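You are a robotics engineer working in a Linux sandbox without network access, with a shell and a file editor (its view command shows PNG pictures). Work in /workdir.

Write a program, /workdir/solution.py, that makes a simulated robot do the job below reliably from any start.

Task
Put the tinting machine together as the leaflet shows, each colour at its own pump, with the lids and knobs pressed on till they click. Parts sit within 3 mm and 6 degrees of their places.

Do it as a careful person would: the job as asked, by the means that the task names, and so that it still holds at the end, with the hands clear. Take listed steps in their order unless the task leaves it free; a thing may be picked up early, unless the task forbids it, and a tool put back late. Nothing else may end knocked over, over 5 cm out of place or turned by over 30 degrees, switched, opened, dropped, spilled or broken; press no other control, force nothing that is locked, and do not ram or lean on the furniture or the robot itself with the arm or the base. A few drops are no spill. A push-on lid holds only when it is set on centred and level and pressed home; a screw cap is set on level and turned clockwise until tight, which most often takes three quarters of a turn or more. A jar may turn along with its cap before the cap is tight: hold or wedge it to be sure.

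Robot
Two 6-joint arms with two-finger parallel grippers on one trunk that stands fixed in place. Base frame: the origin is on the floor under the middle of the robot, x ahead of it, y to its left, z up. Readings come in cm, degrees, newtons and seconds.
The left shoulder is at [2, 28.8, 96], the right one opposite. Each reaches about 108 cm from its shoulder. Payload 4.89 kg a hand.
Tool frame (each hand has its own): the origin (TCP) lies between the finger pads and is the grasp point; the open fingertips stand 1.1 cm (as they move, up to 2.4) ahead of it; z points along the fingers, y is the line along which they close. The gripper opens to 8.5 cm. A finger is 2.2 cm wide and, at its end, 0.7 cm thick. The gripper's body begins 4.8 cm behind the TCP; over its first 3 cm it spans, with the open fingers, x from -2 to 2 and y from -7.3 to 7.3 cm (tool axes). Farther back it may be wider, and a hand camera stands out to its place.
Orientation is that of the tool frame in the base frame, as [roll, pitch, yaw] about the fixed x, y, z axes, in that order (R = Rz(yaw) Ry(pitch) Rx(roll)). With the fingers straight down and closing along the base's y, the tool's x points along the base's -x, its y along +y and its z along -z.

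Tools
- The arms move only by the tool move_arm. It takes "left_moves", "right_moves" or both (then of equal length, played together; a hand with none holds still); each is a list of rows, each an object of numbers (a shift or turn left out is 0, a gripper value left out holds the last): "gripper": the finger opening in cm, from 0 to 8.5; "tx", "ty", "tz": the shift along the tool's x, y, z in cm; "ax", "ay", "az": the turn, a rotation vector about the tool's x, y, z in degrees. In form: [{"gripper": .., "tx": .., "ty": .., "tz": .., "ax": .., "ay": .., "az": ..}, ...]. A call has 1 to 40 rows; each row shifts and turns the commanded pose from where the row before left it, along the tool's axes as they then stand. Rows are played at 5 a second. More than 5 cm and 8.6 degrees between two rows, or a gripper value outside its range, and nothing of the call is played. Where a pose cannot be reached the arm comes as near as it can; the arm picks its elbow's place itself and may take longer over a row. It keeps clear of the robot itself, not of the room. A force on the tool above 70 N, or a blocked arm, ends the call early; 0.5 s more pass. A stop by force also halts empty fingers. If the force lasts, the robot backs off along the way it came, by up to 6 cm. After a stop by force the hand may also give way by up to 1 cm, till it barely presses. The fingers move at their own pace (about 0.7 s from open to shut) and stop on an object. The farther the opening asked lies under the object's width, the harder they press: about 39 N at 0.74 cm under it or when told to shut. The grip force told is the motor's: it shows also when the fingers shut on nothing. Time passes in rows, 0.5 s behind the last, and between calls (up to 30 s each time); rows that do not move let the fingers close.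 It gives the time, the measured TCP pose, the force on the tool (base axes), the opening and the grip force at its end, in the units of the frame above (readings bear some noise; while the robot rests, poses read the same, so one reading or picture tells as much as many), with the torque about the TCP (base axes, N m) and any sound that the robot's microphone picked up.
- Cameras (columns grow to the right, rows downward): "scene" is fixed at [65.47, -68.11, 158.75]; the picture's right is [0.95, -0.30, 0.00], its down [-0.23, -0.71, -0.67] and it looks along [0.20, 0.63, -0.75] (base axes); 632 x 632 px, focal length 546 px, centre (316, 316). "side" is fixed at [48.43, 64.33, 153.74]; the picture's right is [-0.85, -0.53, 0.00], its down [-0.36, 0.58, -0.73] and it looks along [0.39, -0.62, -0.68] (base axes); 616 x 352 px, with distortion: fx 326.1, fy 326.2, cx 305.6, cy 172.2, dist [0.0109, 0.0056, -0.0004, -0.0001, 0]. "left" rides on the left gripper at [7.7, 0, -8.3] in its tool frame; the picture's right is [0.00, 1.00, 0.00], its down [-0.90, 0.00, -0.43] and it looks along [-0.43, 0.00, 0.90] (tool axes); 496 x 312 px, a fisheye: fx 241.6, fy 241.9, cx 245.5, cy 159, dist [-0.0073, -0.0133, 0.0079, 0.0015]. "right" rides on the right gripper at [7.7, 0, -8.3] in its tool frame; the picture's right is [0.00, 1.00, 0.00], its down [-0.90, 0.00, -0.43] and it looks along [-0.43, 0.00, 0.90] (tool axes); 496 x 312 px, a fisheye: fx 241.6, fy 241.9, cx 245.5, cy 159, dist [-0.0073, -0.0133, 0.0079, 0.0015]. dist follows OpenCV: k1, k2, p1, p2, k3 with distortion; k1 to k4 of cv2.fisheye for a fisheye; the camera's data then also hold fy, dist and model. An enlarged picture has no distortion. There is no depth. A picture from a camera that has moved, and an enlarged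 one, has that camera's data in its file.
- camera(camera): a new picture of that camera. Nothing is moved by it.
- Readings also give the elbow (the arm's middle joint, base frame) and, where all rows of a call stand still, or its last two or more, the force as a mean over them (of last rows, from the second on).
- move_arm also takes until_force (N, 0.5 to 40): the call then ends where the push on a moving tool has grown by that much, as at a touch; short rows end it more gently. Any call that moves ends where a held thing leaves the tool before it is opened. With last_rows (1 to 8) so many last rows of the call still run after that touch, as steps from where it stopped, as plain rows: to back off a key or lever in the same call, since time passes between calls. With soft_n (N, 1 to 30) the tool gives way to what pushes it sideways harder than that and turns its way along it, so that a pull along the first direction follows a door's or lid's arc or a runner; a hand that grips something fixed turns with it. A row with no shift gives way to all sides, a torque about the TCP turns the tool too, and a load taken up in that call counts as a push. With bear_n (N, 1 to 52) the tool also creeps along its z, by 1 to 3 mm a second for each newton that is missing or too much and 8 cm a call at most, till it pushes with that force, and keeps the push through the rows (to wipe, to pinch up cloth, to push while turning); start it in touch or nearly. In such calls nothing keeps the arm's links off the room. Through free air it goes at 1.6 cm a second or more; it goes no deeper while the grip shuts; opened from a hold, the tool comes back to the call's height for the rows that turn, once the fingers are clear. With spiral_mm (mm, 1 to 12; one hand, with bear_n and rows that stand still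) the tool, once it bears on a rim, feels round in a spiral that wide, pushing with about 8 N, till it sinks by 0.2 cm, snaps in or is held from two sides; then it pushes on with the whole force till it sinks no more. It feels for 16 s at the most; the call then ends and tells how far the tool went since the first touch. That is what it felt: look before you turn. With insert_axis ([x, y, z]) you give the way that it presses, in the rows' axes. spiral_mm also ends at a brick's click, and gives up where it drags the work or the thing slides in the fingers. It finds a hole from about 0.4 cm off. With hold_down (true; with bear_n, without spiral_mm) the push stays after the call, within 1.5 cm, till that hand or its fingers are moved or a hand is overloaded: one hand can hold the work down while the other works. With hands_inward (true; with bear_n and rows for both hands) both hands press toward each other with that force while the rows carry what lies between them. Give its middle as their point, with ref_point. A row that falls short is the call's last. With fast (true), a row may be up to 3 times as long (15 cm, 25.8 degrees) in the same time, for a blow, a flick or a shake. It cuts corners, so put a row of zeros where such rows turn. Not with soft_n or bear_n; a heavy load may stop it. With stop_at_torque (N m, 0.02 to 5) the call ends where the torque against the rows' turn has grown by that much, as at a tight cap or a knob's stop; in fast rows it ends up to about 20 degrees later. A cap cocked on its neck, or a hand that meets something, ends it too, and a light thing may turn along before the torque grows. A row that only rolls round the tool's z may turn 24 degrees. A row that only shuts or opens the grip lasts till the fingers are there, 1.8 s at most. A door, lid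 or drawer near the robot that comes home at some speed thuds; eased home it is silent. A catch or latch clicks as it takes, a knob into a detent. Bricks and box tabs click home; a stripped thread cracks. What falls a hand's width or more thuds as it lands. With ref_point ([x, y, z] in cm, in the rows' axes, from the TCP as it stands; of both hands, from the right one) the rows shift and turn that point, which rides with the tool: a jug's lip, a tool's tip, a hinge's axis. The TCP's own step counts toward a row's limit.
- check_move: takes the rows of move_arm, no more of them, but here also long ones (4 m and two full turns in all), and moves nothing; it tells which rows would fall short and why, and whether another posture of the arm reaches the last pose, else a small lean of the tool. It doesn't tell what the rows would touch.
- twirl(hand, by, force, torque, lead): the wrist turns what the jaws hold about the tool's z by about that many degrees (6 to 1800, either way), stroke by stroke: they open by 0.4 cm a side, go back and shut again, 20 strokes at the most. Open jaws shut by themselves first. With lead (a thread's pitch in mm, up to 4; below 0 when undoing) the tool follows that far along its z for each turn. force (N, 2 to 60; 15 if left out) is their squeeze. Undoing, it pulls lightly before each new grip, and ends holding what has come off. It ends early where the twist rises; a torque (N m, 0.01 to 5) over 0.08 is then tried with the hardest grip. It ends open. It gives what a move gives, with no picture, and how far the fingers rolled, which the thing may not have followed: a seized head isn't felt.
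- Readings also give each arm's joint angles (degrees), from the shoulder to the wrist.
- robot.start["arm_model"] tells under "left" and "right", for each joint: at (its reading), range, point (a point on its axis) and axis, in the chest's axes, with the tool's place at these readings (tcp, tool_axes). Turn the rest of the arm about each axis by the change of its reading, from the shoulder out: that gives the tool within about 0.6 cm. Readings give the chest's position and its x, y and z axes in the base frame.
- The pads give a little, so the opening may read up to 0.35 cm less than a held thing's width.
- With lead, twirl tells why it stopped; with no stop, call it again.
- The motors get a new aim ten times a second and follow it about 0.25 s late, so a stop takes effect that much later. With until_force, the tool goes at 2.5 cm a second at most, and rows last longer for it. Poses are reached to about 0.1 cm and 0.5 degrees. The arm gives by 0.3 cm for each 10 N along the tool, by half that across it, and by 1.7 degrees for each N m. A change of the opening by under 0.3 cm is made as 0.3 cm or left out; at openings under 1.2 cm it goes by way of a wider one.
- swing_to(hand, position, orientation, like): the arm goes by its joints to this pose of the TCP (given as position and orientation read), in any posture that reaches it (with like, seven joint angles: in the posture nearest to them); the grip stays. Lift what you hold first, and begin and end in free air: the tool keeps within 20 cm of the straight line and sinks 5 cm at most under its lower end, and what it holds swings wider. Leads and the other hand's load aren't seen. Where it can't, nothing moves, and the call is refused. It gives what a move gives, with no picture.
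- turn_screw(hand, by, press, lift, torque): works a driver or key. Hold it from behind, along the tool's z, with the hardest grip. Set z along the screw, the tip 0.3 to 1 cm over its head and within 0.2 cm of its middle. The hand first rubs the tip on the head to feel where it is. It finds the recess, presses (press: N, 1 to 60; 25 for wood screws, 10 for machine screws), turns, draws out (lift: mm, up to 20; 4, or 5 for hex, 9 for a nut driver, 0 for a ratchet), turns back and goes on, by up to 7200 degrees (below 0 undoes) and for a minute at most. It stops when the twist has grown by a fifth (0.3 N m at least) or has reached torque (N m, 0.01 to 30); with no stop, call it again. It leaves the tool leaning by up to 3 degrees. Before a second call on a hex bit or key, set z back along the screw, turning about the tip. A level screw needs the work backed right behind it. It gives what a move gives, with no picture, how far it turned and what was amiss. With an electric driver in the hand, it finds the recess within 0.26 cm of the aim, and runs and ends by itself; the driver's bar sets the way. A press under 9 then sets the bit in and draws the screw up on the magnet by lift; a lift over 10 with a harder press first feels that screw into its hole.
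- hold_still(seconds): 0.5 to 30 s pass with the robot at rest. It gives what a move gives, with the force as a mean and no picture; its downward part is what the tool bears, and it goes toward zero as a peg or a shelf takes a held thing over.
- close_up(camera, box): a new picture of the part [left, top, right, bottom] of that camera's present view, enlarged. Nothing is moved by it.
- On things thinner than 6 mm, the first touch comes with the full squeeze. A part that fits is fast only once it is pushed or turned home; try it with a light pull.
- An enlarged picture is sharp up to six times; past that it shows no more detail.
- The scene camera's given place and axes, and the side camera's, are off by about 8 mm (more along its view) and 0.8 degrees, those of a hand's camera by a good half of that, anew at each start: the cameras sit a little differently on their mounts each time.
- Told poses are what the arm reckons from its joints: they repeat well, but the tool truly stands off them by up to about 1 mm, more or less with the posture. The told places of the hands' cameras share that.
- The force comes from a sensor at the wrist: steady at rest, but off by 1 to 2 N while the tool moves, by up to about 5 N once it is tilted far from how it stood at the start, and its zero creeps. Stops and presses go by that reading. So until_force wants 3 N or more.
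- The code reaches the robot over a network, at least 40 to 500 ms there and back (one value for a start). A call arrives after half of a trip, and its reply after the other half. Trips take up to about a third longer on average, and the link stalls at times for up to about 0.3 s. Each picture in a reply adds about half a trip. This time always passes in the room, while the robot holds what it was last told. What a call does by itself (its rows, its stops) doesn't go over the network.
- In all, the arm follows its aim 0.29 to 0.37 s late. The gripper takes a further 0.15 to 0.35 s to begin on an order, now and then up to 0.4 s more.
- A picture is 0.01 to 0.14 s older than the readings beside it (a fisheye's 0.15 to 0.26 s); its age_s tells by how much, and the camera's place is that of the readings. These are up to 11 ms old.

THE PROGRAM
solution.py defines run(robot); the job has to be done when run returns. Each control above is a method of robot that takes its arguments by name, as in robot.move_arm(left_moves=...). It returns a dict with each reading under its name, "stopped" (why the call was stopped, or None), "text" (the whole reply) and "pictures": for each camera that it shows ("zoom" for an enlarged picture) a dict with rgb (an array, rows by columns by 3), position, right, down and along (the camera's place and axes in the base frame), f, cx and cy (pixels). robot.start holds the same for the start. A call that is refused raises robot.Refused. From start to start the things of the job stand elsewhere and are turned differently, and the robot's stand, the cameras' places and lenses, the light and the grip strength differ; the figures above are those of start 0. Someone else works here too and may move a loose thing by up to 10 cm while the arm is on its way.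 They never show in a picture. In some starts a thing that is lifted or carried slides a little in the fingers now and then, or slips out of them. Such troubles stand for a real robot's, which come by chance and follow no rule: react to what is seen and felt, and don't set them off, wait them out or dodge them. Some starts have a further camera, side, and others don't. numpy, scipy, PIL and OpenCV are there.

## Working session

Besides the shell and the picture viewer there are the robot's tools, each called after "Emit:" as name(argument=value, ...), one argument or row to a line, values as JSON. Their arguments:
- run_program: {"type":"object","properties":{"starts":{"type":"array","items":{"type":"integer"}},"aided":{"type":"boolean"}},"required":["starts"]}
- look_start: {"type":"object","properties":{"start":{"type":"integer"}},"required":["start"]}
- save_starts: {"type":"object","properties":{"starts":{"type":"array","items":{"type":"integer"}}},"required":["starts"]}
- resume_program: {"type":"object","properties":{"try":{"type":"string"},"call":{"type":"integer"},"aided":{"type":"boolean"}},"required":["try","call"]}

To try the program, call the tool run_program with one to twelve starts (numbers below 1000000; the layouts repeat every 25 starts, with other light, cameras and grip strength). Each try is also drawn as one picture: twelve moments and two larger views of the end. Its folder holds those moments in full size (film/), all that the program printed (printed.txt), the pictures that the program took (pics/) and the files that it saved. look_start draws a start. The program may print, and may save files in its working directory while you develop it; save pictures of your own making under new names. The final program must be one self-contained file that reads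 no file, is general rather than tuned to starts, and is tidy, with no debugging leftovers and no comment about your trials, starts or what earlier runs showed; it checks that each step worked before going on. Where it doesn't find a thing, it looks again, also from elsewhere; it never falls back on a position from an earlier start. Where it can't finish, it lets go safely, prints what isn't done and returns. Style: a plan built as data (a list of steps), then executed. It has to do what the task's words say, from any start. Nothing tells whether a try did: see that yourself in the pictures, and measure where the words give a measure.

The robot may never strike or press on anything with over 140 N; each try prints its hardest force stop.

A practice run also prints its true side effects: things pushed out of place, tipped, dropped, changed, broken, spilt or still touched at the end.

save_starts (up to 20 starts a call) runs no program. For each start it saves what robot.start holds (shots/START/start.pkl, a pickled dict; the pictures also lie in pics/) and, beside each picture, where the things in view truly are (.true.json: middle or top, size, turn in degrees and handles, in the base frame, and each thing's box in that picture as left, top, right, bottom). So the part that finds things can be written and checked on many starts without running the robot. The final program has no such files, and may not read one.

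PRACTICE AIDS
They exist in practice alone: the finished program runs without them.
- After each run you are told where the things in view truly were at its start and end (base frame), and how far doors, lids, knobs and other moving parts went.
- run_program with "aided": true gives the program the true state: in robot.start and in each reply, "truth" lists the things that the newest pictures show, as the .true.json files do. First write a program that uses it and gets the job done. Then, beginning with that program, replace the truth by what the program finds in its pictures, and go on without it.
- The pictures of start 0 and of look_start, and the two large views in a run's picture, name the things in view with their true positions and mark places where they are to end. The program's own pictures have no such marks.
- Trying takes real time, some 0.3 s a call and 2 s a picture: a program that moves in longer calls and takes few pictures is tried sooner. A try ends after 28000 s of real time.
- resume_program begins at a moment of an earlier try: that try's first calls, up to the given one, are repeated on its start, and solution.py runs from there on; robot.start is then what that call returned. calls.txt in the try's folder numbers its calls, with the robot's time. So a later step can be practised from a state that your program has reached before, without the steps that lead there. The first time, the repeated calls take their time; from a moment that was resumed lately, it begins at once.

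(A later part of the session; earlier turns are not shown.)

```bash
cd /workdir; cat dev/p4_arm.py
```

```text
# ------------------------------------------------------------------ arms

class Chain:
    """Closed-form kinematics of one arm, with lengths from the robot's own model."""

    def __init__(self, start, side):
        model, used = start["arm_model"][side], [0, 1, 3, 4, 5, 6]
        point, axis = np.array(model["point"])[used], np.array(model["axis"])[used]
        self.limits = np.array(model["range"])[used] + [5, -5]
        self.limits[2, 0] += 5
        self.limits[4] = 25, 155
        self.base = point[0] + start["chest position"]
        self.mirror = np.array([1.0, np.sign(axis[0, 2]), 1.0])
        self.upper, self.fore = (np.linalg.norm(np.cross(point[k + 1] - point[k], axis[1])) for k in (1, 2))
        self.offsets = np.abs((point[1:5] - point[0]) @ axis[1])
        self.wrist = abs((point[5] - point[4]) @ axis[4])
        self.tool = np.linalg.norm(np.cross(np.array(model["tcp"]) - point[4], axis[4]))

    def _links(self, q):
        q = np.radians(np.moveaxis(q, -1, 0))[..., None]
        out = heading(np.degrees(q[0, ..., 0]))
        across = np.cross(UP, out)

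        def way(a):
            return out * np.sin(a) + UP * np.cos(a)

        pitch = q[1] + q[2] - q[3] + np.pi / 2
        elbow = self.upper * way(q[1])
        wrist = elbow + self.fore * way(q[1] + q[2])
        z = np.cos(q[4]) * across + np.sin(q[4]) * way(pitch + np.pi / 2)
        x = -way(pitch) * np.cos(q[5]) - np.cross(z, way(pitch)) * np.sin(q[5])
        return across, elbow, wrist, way(pitch), x, z

    def pose(self, q):
        across, _, wrist, link, x, z = self._links(q)
        tcp = wrist + self.offsets[3] * across + self.wrist * link + self.tool * z
        return frame(self.base + tcp * self.mirror, axes_from(z * self.mirror, x * self.mirror))

    def balls(self, q):
        """Centres and radii of balls that fill the forearm and the wrist."""
        across, elbow, wrist, link, _, z = self._links(q)
        second = wrist + self.offsets[3] * across
        third = second + self.wrist * link
        centres = [elbow + t * (wrist - elbow) for t in np.linspace(0.1, 1, 9)]
        centres += [wrist + t * across for t in (-2, 3, 8)] + [second + t * link for t in (-2, 1.5, 5)]
        centres += [third + t * z for t in (-2.5, 1, 4.5, 8, 11.5)]
        return self.base + np.stack(centres, -2) * self.mirror, np.array([5.0] * 15 + [4.4] * 5)

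    def joints(self, pose):
        """Joint angles for poses, and whether they lie well inside the arm's ranges."""
        x, z = pose[..., :3, 0] * self.mirror, pose[..., :3, 2] * self.mirror
        centre = (pose[..., :3, 3] - self.base) * self.mirror - self.tool * z
        span = np.maximum(np.hypot(centre[..., 0], centre[..., 1]), self.offsets[3])
        q0 = np.arctan2(centre[..., 1], centre[..., 0]) - np.arcsin(self.offsets[3] / span)
        out = heading(np.degrees(q0))
        q4 = np.arccos(np.clip(np.sum(z * np.cross(UP, out), -1), -1, 1))
        pitch = np.arctan2(np.sum(z * out, -1), z[..., 2]) % (2 * np.pi) - np.pi / 2
        link = out * np.sin(pitch)[..., None] + UP * np.cos(pitch)[..., None]
        wrist = centre - self.wrist * link
        r, h = np.sum(wrist * out, -1), wrist[..., 2]
        bend = (r * r + h * h - self.upper ** 2 - self.fore ** 2) / (2 * self.upper * self.fore)
        q2 = np.arccos(np.clip(bend, -1, 1))
        q1 = np.arctan2(r, h) - np.arctan2(self.fore * np.sin(q2), self.upper + self.fore * np.cos(q2))
        q5 = np.arctan2(-np.sum(x * np.cross(z, link), -1), -np.sum(x * link, -1))
        q = np.degrees(np.stack([q0, q1, q2, q1 + q2 + np.pi / 2 - pitch, q4, q5], -1))
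        return q, np.all((q > self.limits[:, 0]) & (q < self.limits[:, 1]), -1)

    def strain(self, q):
        """A cost for joint angles near the ends of their ranges; a stretched elbow counts most."""
        margin = np.maximum(np.minimum(q - self.limits[:, 0], self.limits[:, 1] - q), 0)
        return 4 * np.exp(-margin / [4, 4, 9, 4, 4, 6]).sum(-1) + (q[..., 5] / 150) ** 2

    def sweep(self, a, b):
        """Poses from a (left out) to b with the joints turning evenly, one row apart."""
        qa, qb = self.joints(a)[0], self.joints(b)[0]
        for count in itertools.count(1):
            poses = self.pose(np.linspace(qa, qb, count + 1))
            steps = inverse(poses[:-1]) @ poses[1:]
            if (np.linalg.norm(steps[:, :3, 3], axis=1).max() < 4.5 and np.abs(qb - qa).max() < 12 * count
                    and np.linalg.norm(turn_vector(steps[:, :3, :3]), axis=1).max() < 8):
                poses[-1] = b
                return poses[1:]


@functools.cache
def hand_points(width):
    """Points over the gripper's surface in the tool frame, and how far each should stay from things."""
    half, tip = width / 2, fingertip(width)
    finger = [(half, tip), (half, tip - 3.8), (half + 1.35, tip - 3.8), (half + 0.8, tip)]
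    knuckle = [(half + 1.35, tip - 3.8), (min(half + 0.2, 3), tip - 4.4), (2, -10), (4.4, -10), (6.3 + width / 8, -7),
               (half + 3.1, tip - 4.6)]
    sides = [frame(axes=turn(UP * a)) for a in (90, -90)]
    groups = ([Prism(finger, 1.1, "", side) for side in sides],
              [Prism(knuckle, 1.9, "", side) for side in sides]
              + [box((-2, 2), (-3.8, 3.8), (-8, -4.8)), box((-5.3, 3.8), (-2.6, 2.6), (-12, -8)),
                 box((3.8, 9.4), (-2.4, 2.4), (-11.4, -8))])
    fingers, body = (np.concatenate([np.r_[s.vertices, s.points[::skip], s.skin(spacing)[0]] for s in solids])
                     for solids, skip, spacing in zip(groups, (1, 2), (0.8, 1.8)))
    return np.r_[fingers, body], np.r_[np.full(len(fingers), 0.1), np.full(len(body), 0.6)]


PLAY = 1.6    # how much wider than a part the fingers open


class Hand:
    """Drives one arm and takes pictures with its camera."""

    def __init__(self, robot, side, sounds):
        self.robot, self.side, self.sounds = robot, side, sounds
        self.chain, self.camera = Chain(robot.start, side), Camera()
        self.holding = self.held_width = None
        self.held = self.taken = None    # the held part's pose in the tool frame: now, and as it was gripped
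        self.note(robot.start)

    def note(self, reply):
        axes = Rotation.from_euler("xyz", reply[self.side + "_orientation"], degrees=True).as_matrix()
        self.pose = frame(reply[self.side + "_position"], axes)
        self.width = min(reply[self.side + "_gripper_width"], 8.5)
        self.force = np.array(reply[self.side + "_contact_force"])
        self.stopped = reply.get("stopped")
        self.sounds.append(reply.get("heard"))
        if self.holding:
            self.holding.pose = self.pose @ self.held

    def play(self, poses, grip=None, rest=2, **options):
        """Goes through the poses, which lie one row apart. Returns whether it got to the end."""
        path = np.concatenate([self.pose[None], poses])
        rows = [dict(zip(("tx", "ty", "tz", "ax", "ay", "az"), np.r_[step[:3, 3], turn_vector(step[:3, :3])].tolist()))
                for step in inverse(path[:-1]) @ path[1:]] + [{} for _ in range(rest)]
        if grip is not None:
            rows[0]["gripper"] = float(np.clip(grip, 0, 8.5))
        for first in range(0, len(rows), 40):
            self.note(self.robot.move_arm(**{self.side + "_moves": rows[first:first + 40]}, **options))
            if self.stopped:
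                return False
        return True

    def slide(self, goal, step=2.0, **options):
        """Goes straight to a pose, by so many cm a row."""
        distance, angle = gap(self.pose, goal)
        arrived = self.play(straight(self.pose, goal, int(max(distance / step, angle / 5)) + 1), **options)
        if self.lost():
            raise Trouble("the part slipped out")
        return arrived

    def settle(self, goal):
        """Takes out what is left of the way to a pose close by."""
        for _ in range(3):
            distance, angle = gap(self.pose, goal)
            if distance < 0.055 and angle < 0.6:
                return
            self.slide(goal, 1.0)

    def feel(self, goal, force, step=0.15):
        """Goes straight to a pose until something is in the way. Returns whether it got there."""
        return self.slide(goal, step, until_force=force)

    def grip(self, width):
        self.play(np.empty((0, 4, 4)), grip=width, rest=1)

    def take(self, part, width):
        """Shuts the fingers on a part, which centres it between them."""
        self.grip(max(width - 1, 0))
        if not -0.4 < self.width - width < 0.35:
            self.grip(width + PLAY)
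            raise Trouble("the fingers missed the part")
        pose = inverse(self.pose) @ part.pose
        grip = pose[:3, 3] + pose[:3, 2] * np.dot(np.array([0, 0, 1.5]) - pose[:3, 3], pose[:3, 2])
        axes = axes_from(pose[:3, 2] * [1, 0, 1], pose[:3, 0])
        self.held = self.taken = frame(grip * [1, 0, 1] - axes @ apply(inverse(pose), grip), axes)
        self.holding, self.held_width = part, self.width

    def let_go(self):
        self.holding = None
        self.grip(self.held_width + PLAY)

    def lost(self):
        return bool(self.holding) and (self.width < self.held_width - 0.45 or "left the tool" in str(self.stopped))

    def tool_for(self, goal, tool):
        """The pose nearest to `tool` that has the held part's axis and foot as in `goal`."""
        now = tool @ self.held
        swing = turn(unit(np.cross(now[:3, 2], goal[:3, 2])) * angle_between(now[:3, 2], goal[:3, 2]))
        return frame(goal[:3, 3], swing @ now[:3, :3]) @ inverse(self.held)

    def picture(self, target, half_angle):
        """An enlarged picture about a point."""
        x, y, z = apply(inverse(self.pose @ self.camera.pose), target)
        lens = self.robot.start["pictures"][self.side]
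        size, half = np.array(lens["rgb"].shape[1::-1]), lens["f"] * np.radians(half_angle) * np.array([1, 0.75])
        middle = np.array([lens["cx"], lens["cy"]]) + lens["f"] * np.arctan2(np.hypot(x, y), z) * unit([x, y])
        middle = np.clip(middle, half / 2, size - half / 2)
        corners = np.r_[np.maximum(middle - half, 0), np.minimum(middle + half, size)].astype(int).tolist()
        reply = self.robot.close_up(camera=self.side, box=corners)
        return View(reply["pictures"]["zoom"], self.pose, self.width, self.camera)

    def viewpoints(self, eye, target, azimuth, lean):
        """Poses within reach that have the camera near a place and the target in clear view, best first."""
        back, swing, more = (grid.ravel() for grid in np.meshgrid(
            np.arange(0, 40, 1.5), np.arange(-60, 61, 15), np.arange(-10, 36, 5)))
        axes = leaning(azimuth + swing, lean + more)
        eyes = eye + back[:, None] * unit((self.chain.base - eye) * [1, 1, 0])
        poses = frame(eyes - axes @ self.camera.pose[:3, 3], axes)
        aside = angle_between(target - eyes, axes @ [-0.17, 0, 1])
        cost = back + 0.06 * np.abs(swing) + 0.15 * np.abs(more) + 0.4 * np.maximum(aside - 12, 0)
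        order = np.argsort(cost)
        return poses[order[self.chain.joints(poses)[1][order]]]
```

```bash
cd /workdir; cat dev/p7_plan.py
```

```text
# ------------------------------------------------------------------ choosing grasps

HOVER = 6.0     # how far behind a grasp the hand stops to look
ABOVE = 3.0     # how high over its place a held part is looked at
FIRM = 0.25     # the least length of contact that holds a part
GOOD = 4.0      # a move that costs less than this is taken at once
POOR = 12.0     # a grasp that costs more than this is not counted on
REGRASP = 5.0   # the cost of setting a part down and gripping it anew
SPINS = frame(axes=turn(np.outer(np.arange(0, 360, 10), UP)))


def backed(pose, distance):
    return shifted(pose, -distance * pose[..., :3, 2])


@dataclass
class Grasps:
    poses: np.ndarray     # of the tool, in the part's frame
    widths: np.ndarray
    costs: np.ndarray


def contact(kind, width, tool):
    """The length of a part's stretch of this width that lies between the pads; `tool` is in the part's frame."""
    _, low, _, high = next(grip for grip in kind.grips if grip[0] == width)
    x, _, z = apply(inverse(tool), np.outer(np.linspace(low, high, 80), UP)).T
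    return (high - low) * np.mean(ramp(np.minimum(1.1 - np.abs(x), fingertip(width) - z), 0, 0.45))


@functools.cache
def grasps(kind):
    """The grasps that hold a part well and do not leave the camera looking down its axis."""
    shape, rows = kind.make(kind.colours[0]), []
    for width, low, best, high in kind.grips:
        points, margins = hand_points(round(width + PLAY, 1))
        for lean, aside, depth in itertools.product(
                [*range(-160, -69, 10), *range(-10, 161, 10)], (-0.5, 0, 0.5),
                (-0.15, 0, 0.15, 0.3, 0.45, 0.6, 0.8, 1.0, 1.3, 1.7)):
            axes = leaning(0, lean)
            pose = frame(best * UP - axes @ [aside, 0, fingertip(width) - depth], axes)
            length = contact(kind, width, pose)
            if length > FIRM and np.all(shape.distance(apply(SPINS[:9:4] @ pose, points)) > 1.5 * margins):
                rows.append((pose, width, 1.2 * max(min(high - low, 1.8) / length - 1, 0) + 0.5 * abs(aside)))
    return Grasps(*map(np.array, zip(*rows)))


def tightness(ground, others, tight):
    """The cost of coming this near to the ground and to other things."""
    cost = 1.5 * np.exp(-ground / 0.25) + 2.5 * np.exp(-others / 0.5)
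    return np.where(np.minimum(ground, others) < -tight, np.inf, cost)


class Site:
    """The ways in which one hand can take or leave a part at one pose, with each of some grasps."""

    def __init__(self, bench, hand, part, pose, holds, rise=2.0, care=1.0, tight=0.0):
        self.bench, self.hand, self.part, self.rise, self.tight = bench, hand, part, rise, tight
        self.pose, self.widths = pose, holds.widths
        self.tools = frame(pose[:3, 3], axes_from(pose[:3, 2], UP + [0.01, 0, 0])) @ SPINS @ holds.poses[:, None]
        self.posture, self.rough = np.full((2,) + self.tools.shape[:2], np.inf)
        lean = angle_between(self.tools[..., :3, 2], -UP)
        chosen = lean < 95
        tools = self.tools[chosen]
        joints, reached = hand.chain.joints(np.stack([tools, shifted(tools, rise * UP)]))
        cost = care * (lean[chosen] / 38) ** 2 + (tools[:, 2, 1] / 0.35) ** 2 + hand.chain.strain(joints).max(0)
        for failed in bench.setbacks:
            same_place = np.linalg.norm((backed(tools, -1.8) - backed(failed, -1.8))[:, :3, 3], axis=1) < 2
            cost += same_place * np.where(np.sum(tools[:, :3, :3] * failed[:3, :3], (1, 2)) > 2.75, 4.5, 1.5)
        self.posture[chosen] = np.where(reached.all(0), cost, np.inf)
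        chosen = self.posture < self.posture.min(1, keepdims=True) + 2
        shut = holds.widths[np.nonzero(chosen)[0]]
        corners = [np.c_[np.full_like(width, x), y * (width / 2 + out), fingertip(width)]
                   for x in (-1.1, 1.1) for y in (-1, 1) for width, out in ((shut + PLAY, 0.8), (shut, 0))]
        tips = apply(self.tools[chosen], np.stack(corners, 1))
        others = bench.room(tips, part, bench.tray).min(-1) - 0.1
        ground = np.minimum(others, bench.tray.distance(tips).min(-1) - 0.1)
        self.rough[chosen] = self.posture[chosen] + tightness(ground, others, tight)
        self.bound = self.rough.min(1)
        self.known = {}

    def best(self, k):
        """The cost and the tool's pose of the best way with grasp k."""
        if k in self.known:
            return self.known[k]
        order = np.argsort(np.where(np.isfinite(self.rough[k]), self.rough[k], self.posture[k] + 99))
        bench, shut, wide, best = self.bench, self.widths[k], self.widths[k] + PLAY, (np.inf, None)
        for spins in np.split(order[np.isfinite(self.posture[k, order])], [3, 10]):
            if len(spins) and best[0] >= self.rough[k, spins[0]] + 0.5:
                tools = self.tools[k, spins]
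                stops = np.stack([tools, backed(tools, 2), backed(tools, HOVER), shifted(tools, self.rise * UP)])
                ground = np.minimum(*(bench.slack(self.hand, tools, width, self.part) for width in (wide, shut)))
                others = bench.slack(self.hand, stops, wide, self.part, bench.tray).min(0)
                costs = self.posture[k, spins] + tightness(ground, others, self.tight)
                best = min(best, (costs.min(), tools[costs.argmin()]), key=lambda row: row[0])
        self.known[k] = best
        return best


@dataclass
class Move:
    """Taking a part with one hand and leaving it elsewhere."""
    cost: float = np.inf
    hand: Hand = None
    part: Thing = None
    width: float = None
    pick: np.ndarray = None    # the tool's pose where it takes the part
    drop: np.ndarray = None    # and where it leaves it
    goal: np.ndarray = None    # the part's pose there
    station: float = None      # None if it is only set down


def cheapest(moves):
    return min(moves, key=lambda move: move.cost, default=Move())


def join(source, target, limit):
    """The best move between two sites of one hand, if one costs less than the limit."""
    holds = grasps(source.part.kind)
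    bounds, move = holds.costs + source.bound + target.bound, Move()
    for tried, k in enumerate(np.argsort(bounds)):
        if bounds[k] + 0.05 * tried >= min(move.cost - 0.2, limit):
            break
        first, pick = source.best(k)
        second, drop = target.best(k) if np.isfinite(first) else (np.inf, None)
        cost = holds.costs[k] + first + second
        if cost < min(move.cost, limit):
            move = Move(cost, source.hand, source.part, holds.widths[k], pick, drop, target.pose)
    return move


class Planner:
    def __init__(self, bench, hands):
        self.bench, self.hands = bench, hands

    def site(self, hand, part, pose, **options):
        return Site(self.bench, hand, part, pose, grasps(part.kind), **options)

    def rest_poses(self, part, hand, tilts):
        """Poses in which a part can be set down at these tilts, on the freest spots within a hand's easy reach."""
        bench, shape = self.bench, part.shape
        grid = np.r_[np.mgrid[-6:6.1:1.5, -35:35.1:1.25, 0:1].reshape(3, -1).T,
                     [(x, y, -TRAY_THICKNESS) for x in (-3, 0, 3) for y in (-48, 48)]]
        spots = apply(bench.tray.pose, grid)
        free = np.min([thing.distance(spots + 2 * UP) for thing in bench.things(part, bench.tray)]
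                      + [np.linalg.norm(grid - [0, y, 0], axis=1) - 1 for y in SOCKETS], 0)
        merit = np.minimum(free, 7) + grid[:, 2] - 0.05 * np.abs(grid[:, 0]) - 0.5 * np.maximum(
            np.linalg.norm((spots - hand.chain.base)[:, :2], axis=1) - 82, 0)
        for _ in range(2):
            spot = spots[np.argmax(merit)]
            merit[np.linalg.norm(spots - spot, axis=1) < 9] = -np.inf
            for tilt in tilts:
                for axes in attitudes(tilt, 8 if tilt else 1, (45,)):
                    pose = frame(spot - np.r_[(axes @ shape.middle)[:2], (shape.corners @ axes[2]).min()], axes)
                    if bench.room(apply(pose, shape.skin) + UP, part).min() > 0.45:
                        yield pose

    def leave(self, hand, poses, rise=2.0):
        """The best move that leaves the held part at one of these poses."""
        hold, moves = Grasps(inverse(hand.held)[None], np.array([hand.width]), np.zeros(1)), []
        for pose in poses:
            cost, tool = Site(self.bench, hand, hand.holding, pose, hold, rise, tight=0.35).best(0)
            moves.append(Move(cost, hand, hand.holding, drop=tool, goal=pose))
        return cheapest(moves)

    def pressing(self, hand, part):
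        """A pose of the tool that has the lower edge of its fingertips across the middle of a part's top."""
        height, opening = part.kind.press
        axes = leaning(0, np.arange(10, 51, 10))
        holds = Grasps(frame(height * UP - axes @ [1.1, 0, fingertip(opening)], axes), np.full(5, opening), np.zeros(5))
        site = Site(self.bench, hand, part, part.pose, holds)
        return min(map(site.best, range(5)), key=lambda row: row[0])

    def shut_in(self, part):
        """Whether the parts that are mounted before this one will leave no fair way to grip it where it is."""
        bench, holds = self.bench.foreseen(part.kind), grasps(part.kind)
        for site in (Site(bench, hand, part, part.pose, holds) for hand in self.hands):
            bounds = holds.costs + site.bound
            if any(holds.costs[k] + site.best(k)[0] < POOR for k in np.argsort(bounds) if bounds[k] < POOR):
                return False
        return True

    def removal(self, part):
        """The best move that takes a part to where there is more room."""
        best, sources = Move(), [self.site(hand, part, part.pose) for hand in self.hands]
        for tilts in (part.kind.rests, [angle_between(part.pose[:3, 2], UP)]):
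            for near, source in itertools.product(self.hands, sources):
                for pose in self.rest_poses(part, near, tilts):
                    if gap(pose, part.pose)[0] > 8 and source.bound.min() < best.cost - GOOD:
                        best = cheapest([best, join(source, self.site(source.hand, part, pose), best.cost)])
            if best.part:
                break
        return best

    def next_move(self, wanted):
        """The best way to get one of the pairs (part, station) mounted, or a step toward that."""
        @functools.cache
        def source(hand, part):
            return self.site(hand, part, part.pose)

        @functools.cache
        def seat(hand, part, station):
            return self.site(hand, part, part.kind.seat_pose(self.bench.machine.pose, station),
                             rise=part.kind.entry + ABOVE, care=1.5)

        best = Move()
        for (part, station), hand in sorted(itertools.product(wanted, self.hands), key=lambda row: (
                np.linalg.norm(row[0][0].middle - row[1].chain.base))):
            if best.cost > GOOD and source(hand, part).bound.min() < best.cost:
                move = join(source(hand, part), seat(hand, part, station), best.cost)
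                move.station = station
                best = cheapest([best, move])
        for (part, station), near in itertools.product(dict(wanted).items(), self.hands):
            for pose in self.rest_poses(part, near, part.kind.rests):
                limit = best.cost - REGRASP - 4
                if limit > 2:
                    rests = [self.site(hand, part, pose) for hand in self.hands]
                    first = cheapest(join(source(rest.hand, part), rest, limit) for rest in rests)
                    if first.part:
                        first.cost += REGRASP + cheapest(
                            join(rest, seat(rest.hand, part, station), limit + 4 - first.cost) for rest in rests).cost
                        best = cheapest([best, first])
        if not best.part:
            best = cheapest(map(self.removal, dict(wanted)))
        if not best.part:
            raise Trouble("no way to grip it")
        return best
```

```bash
cd /workdir; sed -n '/^class Kind/,$p' dev/p2_shapes.py | head -150
```

```text
class Kind:
    """A kind of part: how it is recognised, gripped and mounted."""
    name: str
    make: object           # builds its shape from its colour
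    colours: tuple
    turns: list            # the ways it may lie about, in groups that are searched apart
    rests: tuple           # tilts at which it can be set down
    grips: tuple           # stretches of its axis to grip: width, then lowest, best and highest place
    seat: tuple            # y and z of its foot in the machine's frame, once mounted
    entry: float           # how far it travels into or onto its guide
    short: float           # it is in once it has no farther than this to go
    guides: tuple = ()     # the parts that it is threaded into or onto, in that order, if not the machine
    press: tuple = ()      # for a part that clicks: height of the face to press and the finger opening for it

    def seat_pose(self, machine_pose, station):
        return machine_pose @ frame([station, *self.seat])


CANISTER = Kind("canister", canister_shape, COLOURS,
                [attitudes(0) + attitudes(16, 8), attitudes(90, 16), attitudes(180)],
                rests=(0, 90), grips=((5.2, 1.5, 6.3, 7.3),),
                seat=(RING_Y, DECK), entry=1.2, short=0.5)
PADDLE = Kind("paddle", paddle_shape, ("",) * 3,
              [attitudes(0, 1, range(0, 90, 15)) + attitudes(7, 4, range(0, 90, 15)),
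               attitudes(90, 30, (45,)) + attitudes(97, 30, (45,))],
              rests=(0, 90), grips=((0.76, 5.5, 8.6, 9.45), (3.25, 0.3, 2.2, 4.0)),
              seat=(RING_Y, DECK + 0.37), entry=7.25, short=2.5, guides=("canister",))
LID = Kind("lid", lid_shape, ("",) * 3,
           [attitudes(0) + attitudes(14, 6), attitudes(180)],
           rests=(0, 69), grips=((5.88, 0, 0.55, 1.1),),
           seat=(RING_Y, DECK + 6.85), entry=3.25, short=0.55, guides=("paddle", "canister"), press=(1.2, 2.6))
KNOB = Kind("knob", knob_shape, ("",) * 3,
            [[axes] for axes in attitudes(0) + attitudes(45, 8) + attitudes(90, 12) + attitudes(180)],
            rests=(0, 48, 90), grips=((2.6, 0.56, 1.1, 1.66),),
            seat=(RING_Y, DECK + 9.08), entry=1.0, short=0.55, guides=("paddle",), press=(1.8, 0.0))
PLUNGER = Kind("plunger", plunger_shape, COLOURS,
               [attitudes(0), attitudes(80, 24) + attitudes(92, 24), attitudes(180)],
               rests=(84,), grips=((2.38, 5, 5.65, 6.3), (1.28, 0.2, 3.0, 5)),
               seat=(PUMP_Y, PUMP_TOP - 5), entry=5.0, short=3.2)
KINDS = (CANISTER, PADDLE, LID, KNOB, PLUNGER)
```

```bash
cd /workdir; cat dev/show.py; cat dev/tr.sh; grep -n -E "pic|truth" runs/028_start654324/trace.txt | sed -n '1,5p'; W=200 dev/tr.sh 028_start654324 755 812; sed -n '/def knob_shape/,/^$/p;/def paddle_shape/,/^$/p;/def lid_shape/,/^$/p' dev/p2_shapes.py
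```

```text
# show.py run pic... [o]  -> /tmp/show.png
exec(open('dev/off.py').read())
run=sys.argv[1] if '/' in sys.argv[1] else 'runs/'+sys.argv[1]; V=replay(run); ims=[]; ov='o' in sys.argv
for a in sys.argv[2:]:
    if a=='o': continue
    v=V[int(a)]; b=bench_at(v)
    im=overlay(v,[(t.shape,t.pose) for t in b.things(b.tray)]) if ov else v.rgb.copy()
    im=cv2.resize(im,(640,int(640*im.shape[0]/im.shape[1])),interpolation=cv2.INTER_AREA); im=cv2.copyMakeBorder(im,0,max(0,480-im.shape[0]),0,0,cv2.BORDER_CONSTANT)[:480]
    cv2.putText(im,f'{a} {v.tag} {v.side}',(5,18),0,.55,(255,0,255),1); ims.append(im)
n=min(len(ims),2 if len(ims)<5 else 3)
while len(ims)%n: ims.append(np.zeros_like(ims[0]))
cv2.imwrite('/tmp/show.png',np.vstack([np.hstack(ims[i:i+n]) for i in range(0,len(ims),n)])[...,::-1])
#!/bin/bash
# tr.sh run from_clock [to_clock]
awk -v a=${2:-0} -v b=${3:-99999} '$1+0>=a && $1+0<=b || $1+0==0' runs/$1/trace.txt | sed -e 's/stopped in row//; s/(\(left\|right\) hand): the force on the tool changed by as mu[ch]*//; s/move_arm //; s/until_force/uf/; s/heard None //' -e 's/  */ /g' -e 's/\[ /[/g' | cut -c1-${W:-170}
2: 111.6    located [86.82 33.03 84.66] err [ 0.02 -0.07 -0.04] tilt 0.0/0 pic 23
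4: 120.8    located [87.79 43.94 84.4 ] err [-0.01 -0.06  0.  ] tilt 20.1/20 pic 26
5: 120.8 pick blue canister [83.8 19.  84.7] t0 left cost 1.9 w5.2 th30 lean30 station 9.0
6: 126.5    hover e0.07 p0.68 ev-18 moved [0. 0. 0.] err [ 1.08 -6.77 -0.03] tilt 0.0/0 pic 27
10: 136.7    located [82.69 25.77 84.66] err [-0.01 -0.03 -0.04] tilt 0.0/0 pic 30
 755.9 hover e0.57 p1.00 ev25 moved [0.05 0.11 0. ] err [0.06 -0.02 -0.02] tilt 0.0/0 pic 86
 767.9 width 2.56 F [-1.1 -2.6 -0.3]
 774.6 hold e0.46 p1.00 ev17 foot moved [-0.04 -0.07 0.09] swung 0.9 err [0.01 -0.06 -0.03] tilt 0.2/1 pic 87
 774.6 seat moved [0.08 0.12 -0. ] aside [0. 0.] Me 0.65
 784.2 short 0.32 True {'search': False} F [-1.6 -2.2 0.2] lateral [-0.04 0.07]
 788.2 mounted knob True e0.66 p1.00 ev29 off [-0.13 0.1 0.28] tilt 0.9 err [0.18 -0.13 -0.23] tilt 1.3/0 pic 88
 788.2 pressing right cost 1.4 (array([92.78, -0.61, 96.87]), 'z', array([0.44, 0.23, -0.87]), 'q', array([16., 57., 42., 128., 84., -8.]), 'part', array([92.97, -0.41, 92.37]))
 790.7 play {'grip': 0.0} [92.73 -0.68 99.32] z [0.44 0.23 -0.87] F [-0.6 -1.7 0. ] M [0.21, -0.1, 0.13] w 0.0
 792.3 play {} [92.82 -0.62 97.86] z [0.44 0.23 -0.87] F [-0.7 -1.6 0.1] M [0.18, -0.1, 0.12] w 0.0
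 796.3 play {'uf': 38} [93.05 -0.44 96.79] z [0.45 0.23 -0.86] F [-2.7 -3.6 20.3] M [0.2, -0.29, 0.08] w 0.0
 799.4 {'uf': 20} STOP 12 F [-1.9, -2.3, 4.8] at [93.37, -0.39, 96.89]
 799.4 play {'uf': 20} [93.37 -0.39 96.89] z [0.46 0.24 -0.85] F [-1.9 -2.3 4.8] M [0.24, -0.09, 0.16] w 0.0
 802.2 play {'rest': 10, 'bear_n': 50} [95.5 0.65 96.76] z [0.5 0.25 -0.83] F [3.7 -1.1 51.6] M [0.37, -0.64, 0.08] w 0.0
 804.5 play {} [92.82 -0.58 96.86] z [0.4 0.22 -0.89] F [1.5 -1.3 7. ] M [0.2, -0.16, 0.08] w 0.0
 807.1 play {'grip': 6} [90.14 -1.96 101.53] z [0.43 0.23 -0.87] F [-0.9 -1.6 0.1] M [0.22, -0.13, 0.1] w 6.0
 807.1 TROUBLE mount knob 3 of 3: it does not click
 807.1 free hands [('left', None, 6.04), ('right', None, 6.0)]
 809.5 pick knob [93. -0.4 93.3] t1 right cost 2.6 w2.6 th30 lean29 station 9.0
 811.2 hover e0.73 p1.00 ev33 moved [-0.11 0.19 0.09] err [-0.03 -0.04 0.06] tilt 1.1/0 pic 89
def paddle_shape(_):
    fin = [(-1.91, 0), (1.91, 0), (2.16, 0.3), (2.16, 4.0), (0, 5.29), (-2.16, 4.0), (-2.16, 0.3)]
    shaft = Lathe([(r, z, "white") for r, z in ((0, 0), (0.38, 0), (0.38, 9.45), (0.26, 9.7), (0, 9.7))])
    return Shape([shaft] + [Prism(fin, 0.14, "white", frame(axes=turn(UP * a))) for a in (0, 90)], spacing=0.7)

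def lid_shape(_):
    return Shape([Lathe([(r, z, "black") for r, z in (
        (1.5, 0.9), (2.63, 0.9), (2.63, 0), (2.94, 0), (2.94, 1.1), (2.86, 1.2), (0.89, 1.2), (0.8, 1.5),
        (0.47, 1.5), (0.47, 0.9), (1.5, 0.9))])], spacing=0.8)

def knob_shape(_):
    return Shape([Lathe([(r, z, "grey") for r, z in (
        (0, 1.2), (0.42, 1.2), (0.42, 0.1), (0.52, 0), (0.8, 0), (0.8, 0.4), (1.3, 0.56), (1.3, 1.66),
        (1.15, 1.8), (0, 1.8))])], spacing=0.45)
```

```bash
cd /workdir; W=200 dev/tr.sh 028_start654324 809 1006 | grep -E "hover|hold|short|mounted|seat moved|TROUBLE"; W=200 dev/tr.sh 028_start124 660 820 | grep -E "short|mounted|seat moved|TROUBLE"; python dev/show.py 028_start654324 87 88 89 90; grep -n "" runs/028_start654324/calls.txt | sed -n '1,3p'; awk '{ if ($0 ~ / 78[0-9]\./ || $0 ~ / 79[0-9]\./) print }' runs/028_start654324/calls.txt | cut -c1-150
```

```text
 811.2 hover e0.73 p1.00 ev33 moved [-0.11 0.19 0.09] err [-0.03 -0.04 0.06] tilt 1.1/0 pic 89
 824.3 hold e0.54 p0.99 ev21 foot moved [0.02 -0.04 -0.01] swung 0.5 err [0.06 -0.03 0.01] tilt 0.9/2 pic 90
 824.3 seat moved [0.01 0.15 -0.02] aside [0. 0.] Me 0.59
 833.9 short 0.33 True {'search': False} F [-1. -2.5 0.5] lateral [-0.02 -0.06]
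 838.0 mounted knob True e0.69 p1.00 ev31 off [-0.11 0.23 0.24] tilt 1.5 err [0.19 -0.29 -0.23] tilt 1.3/0 pic 91
 858.3 TROUBLE mount knob 3 of 3: it does not click
 862.5 hover e0.72 p1.00 ev33 moved [-0.14 0.26 0.1 ] err [0.05 -0.02 0.07] tilt 1.0/0 pic 92
 875.2 hold e0.58 p1.00 ev23 foot moved [0.04 -0.04 -0.02] swung 0.3 err [0.07 0.01 0. ] tilt 1.1/2 pic 93
 875.2 seat moved [-0.03 0.24 -0.02] aside [0. 0.] Me 0.58
 883.4 short 0.33 True {'search': False} F [-1.6 -1.4 -0.5] lateral [0.05 -0.02]
 887.4 mounted knob True e0.70 p1.00 ev32 off [-0.09 0.14 0.23] tilt 1.6 err [0.18 -0.12 -0.23] tilt 1.3/0 pic 94
 906.4 TROUBLE mount knob 3 of 3: it does not click
 910.6 hover e0.72 p1.00 ev32 moved [-0.16 0.14 0.05] err [0.12 -0.09 0.02] tilt 1.2/0 pic 95
 924.9 hold e0.56 p0.99 ev22 foot moved [0.02 -0.04 0.01] swung 0.3 err [0.09 -0.03 -0.02] tilt 1.2/2 pic 96
 924.9 seat moved [-0.09 0.17 -0.01] aside [0. 0.] Me 0.61
 935.9 short 0.32 True {'search': False} F [-0.7 -1.3 -0.5] lateral [-0. -0.06]
 939.7 mounted knob True e0.69 p1.00 ev30 off [-0.1 0.17 0.22] tilt 1.6 err [0.17 -0.12 -0.23] tilt 1.3/0 pic 97
 958.6 TROUBLE mount knob 3 of 3: it does not click
 962.8 hover e0.73 p1.00 ev33 moved [-0.16 0.15 0.07] err [0.1 -0.08 0.04] tilt 1.2/0 pic 98
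 975.6 hold e0.54 p1.00 ev21 foot moved [0.02 -0.04 -0.02] swung 0.2 err [0.04 0. -0.02] tilt 1.1/2 pic 99
 975.6 seat moved [-0.06 0.16 -0. ] aside [0. 0.] Me 0.61
 983.7 short 0.35 True {'search': False} F [-2. -2. -0.1] lateral [-0.05 0.01]
 987.8 mounted knob True e0.69 p1.00 ev31 off [-0.13 0.21 0.23] tilt 1.5 err [0.17 -0.24 -0.23] tilt 1.3/0 pic 100
1001.1 mounted knob True e0.65 p1.00 ev28 off [-0.12 0.17 0.17] tilt 0.6 err [0.07 -0.24 -0.13] tilt 1.3/0 pic 101
 684.9 seat moved [-0.1 -0.1 -0.02] aside [0. 0.] Me 0.46
 693.1 short 0.38 True {'search': False} F [0.9 -0.3 -0.3] lateral [-0.05 -0.01]
 697.0 mounted knob True e0.68 p1.00 ev28 off [-0.08 0.01 0.25] tilt 0.2 err [0.02 -0.09 -0.04] tilt 1.3/0 pic 81
 709.2 mounted knob True e0.59 p1.00 ev24 off [-0.08 0.11 0.09] tilt 0.9 err [0.02 -0.09 0.06] tilt 1.3/0 pic 82
 730.7 seat moved [-0.03 0.21 0.06] aside [0. 0.] Me 0.45
 739.0 short 0.37 True {'search': False} F [0.6 0.7 -0.4] lateral [0.04 -0.01]
 742.9 mounted knob True e0.61 p1.00 ev26 off [-0.09 0.09 0.33] tilt 0.8 err [0.05 -0.08 -0.21] tilt 1.3/0 pic 85
 758.1 mounted knob True e0.53 p1.00 ev23 off [-0.05 0.11 0.17] tilt 1.0 err [-0.05 -0.08 -0.01] tilt 1.3/0 pic 86
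 782.1 seat moved [0.22 0.15 -0.05] aside [0. 0.] Me 0.56
 794.9 short 0.29 True {'search': False} F [-0.1 1.2 -0.8] lateral [0.06 -0.03]
 798.8 mounted knob True e0.62 p1.00 ev27 off [-0.08 0.05 0.32] tilt 1.3 err [0.05 -0.05 -0.27] tilt 1.3/0 pic 89
 812.4 mounted knob True e0.55 p1.00 ev24 off [-0.09 0.1 0.2 ] tilt 1.0 err [0.05 -0.05 -0.17] tilt 1.3/0 pic 90
1:1 3.5 s move_arm
2:2 6.3 s move_arm
3:3 6.5 s close_up
372 782.8 s move_arm
373 784.2 s move_arm
374 785.6 s move_arm
375 788.2 s move_arm
376 788.4 s close_up
377 790.7 s move_arm
378 792.3 s move_arm
379 796.3 s move_arm
380 799.4 s move_arm
```

View /tmp/show.png

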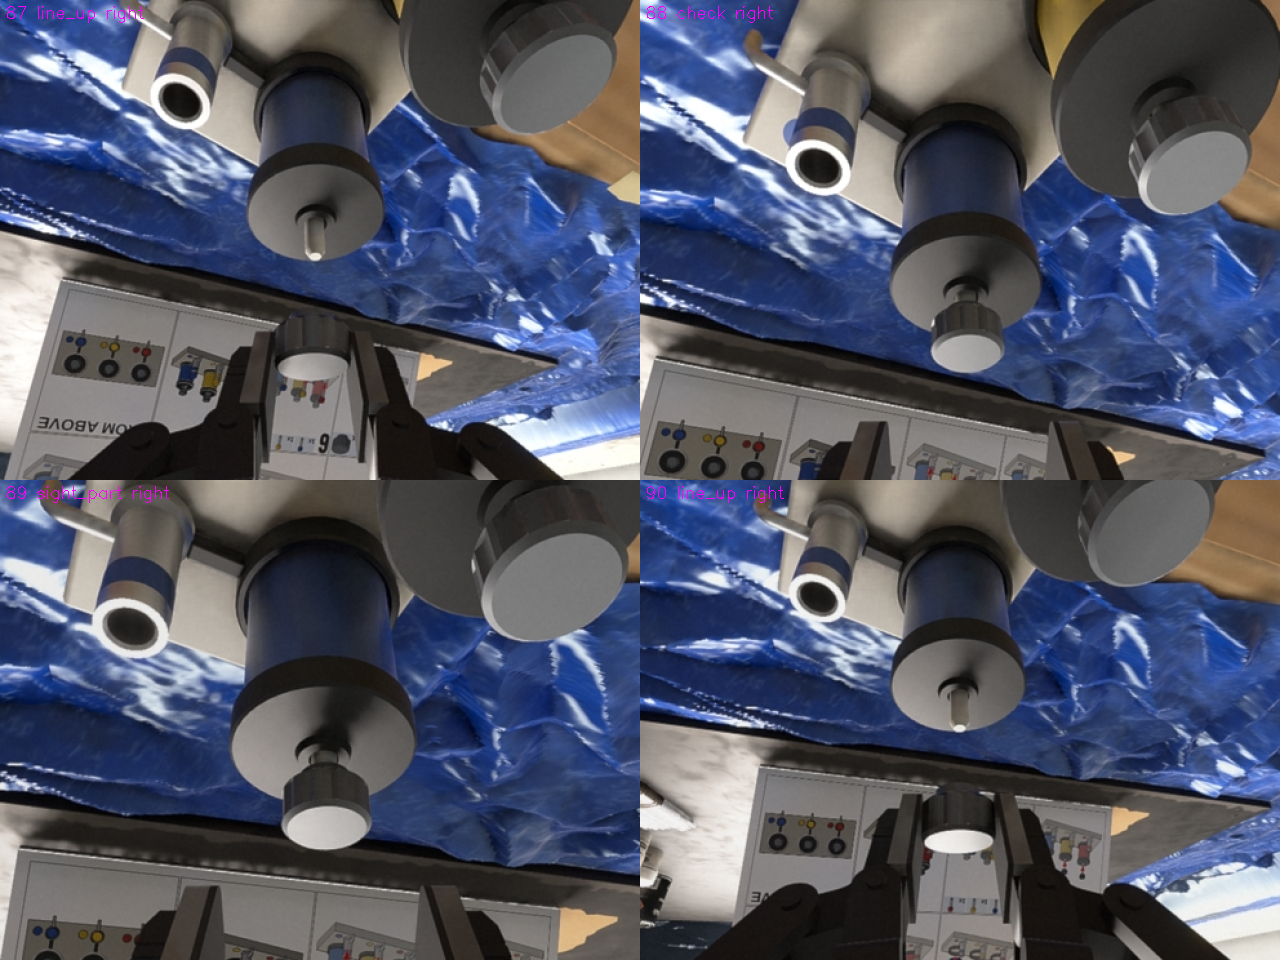

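```bash
cd /workdir; cat dev/exp_base.py | head -60; cat dev/mk.sh; sed -n '1,60p' dev/p1_math.py | grep -n "def \|import"; grep -n "def " dev/p1_math.py
```

```text
import pickle,time,builtins
_f=open('log.txt','w')
def print(*a): builtins.print(*a,file=_f,flush=True)
np.set_printoptions(precision=2,suppress=True,linewidth=200)
MOUNT=frame([7.7,0,-8.3],np.array([[0,1,0],[-.9023,0,-.4311],[-.4311,0,.9023]]).T)
LOG=[]
class H:
    def __init__(s,robot,side):
        s.robot,s.side,s.chain=robot,side,Chain(robot.start,side); s.note(robot.start)
    def note(s,r):
        s.r=r; s.pose=frame(r[s.side+'_position'],Rotation.from_euler('xyz',r[s.side+'_orientation'],degrees=True).as_matrix())
        s.w=r[s.side+'_gripper_width']; s.F=np.array(r[s.side+'_contact_force'])
    def play(s,poses,rest=2,grip=None,**kw):
        P=np.concatenate([s.pose[None],poses]); st=inverse(P[:-1])@P[1:]
        rows=[dict(zip(('tx','ty','tz','ax','ay','az'),map(float,np.r_[t[:3,3],turn_vector(t[:3,:3])]))) for t in st]
        rows+=[{} for _ in range(rest)]
        if grip is not None: rows[0]['gripper']=grip
        for i in range(0,len(rows),40): s.note(s.robot.move_arm(**{s.side+'_moves':rows[i:i+40]},**kw))
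    def rows(s,rows,**kw): s.note(s.robot.move_arm(**{s.side+'_moves':rows},**kw))
    def say(s,tag,text=False):
        print(tag,s.side,'t',s.r['clock'],'p',s.pose[:3,3],'w',s.w,'gf',s.r[s.side+'_grasp_force'],'F',s.F,'M',s.r[s.side+'_moment'],'stop',(s.r['stopped'] or '')[:60],'')
        if text: print('   TEXT',[x for x in s.r['text'].split('\n') if not x.startswith(('left_','right_','chest','clock','left joints','right joints'))],[k for k in s.r if not k.startswith(('left','right','chest','clock'))])
    def go(s,T,**kw): s.play(s.chain.sweep(s.pose,T),**kw)
    def line(s,T,step=2.,**kw): s.play(straight(s.pose,T,max(1,int(np.ceil(gap(s.pose,T)[0]/step)),int(np.ceil(gap(s.pose,T)[1]/7)))),**kw)
    def jaw(s,w): s.rows([{'gripper':w}])
    def zoom(s,p,half,tag=''):
        q=apply(inverse(s.pose@MOUNT),p); r=np.hypot(q[0],q[1]); uv=np.array([245.5,159])+241.6*np.arctan2(r,q[2])*q[:2]/r; w=241.6*np.radians(half)
        box=[int(max(0,uv[0]-w)),int(max(0,uv[1]-w)),int(min(496,uv[0]+w)),int(min(312,uv[1]+w))]
        r=s.robot.close_up(camera=s.side,box=box); pic=r['pictures']['zoom']
        LOG.append(dict(pic,cam=s.side,tool=s.pose.copy(),box=box,width=s.w,tag=tag,truth=r.get('truth'))); pickle.dump(LOG,open('log.pkl','wb'))
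        return r.get('truth')
def find(T,name,near=None):
    c=[t for t in T if name in t['name']]
    if near is not None: c.sort(key=lambda t:np.linalg.norm(np.array(t['centre'][:2])-near[:2]))
    return c[0] if c else None
#!/bin/bash
# mk.sh [trace]: builds solution.py
cd /workdir/dev; cat p1_math.py p2_shapes.py p3_view.py p4_arm.py p5_find.py p6_bench.py p7_plan.py p8_job.py > ../solution.py
[ -n "$1" ] && cat trace.py >> ../solution.py
python -m py_compile ../solution.py && python -m pyflakes ../solution.py 2>/dev/null; wc -l ../solution.py
6:import copy
7:import functools
8:import itertools
9:from dataclasses import dataclass, field
11:import cv2
12:import numpy as np
13:from scipy import ndimage
14:from scipy.spatial.transform import Rotation
27:def unit(v):
32:def turn(vector):
37:def turn_vector(matrix):
41:def angle_between(a, b):
45:def heading(degrees):
50:def frame(position=(0, 0, 0), axes=np.eye(3)):
57:def axes_from(z, x):
27:def unit(v):
32:def turn(vector):
37:def turn_vector(matrix):
41:def angle_between(a, b):
45:def heading(degrees):
50:def frame(position=(0, 0, 0), axes=np.eye(3)):
57:def axes_from(z, x):
64:def inverse(pose):
68:def apply(pose, points):
73:def shifted(pose, shift):
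79:def gap(a, b):
84:def straight(a, b, count):
91:def leaning(azimuth, lean):
```

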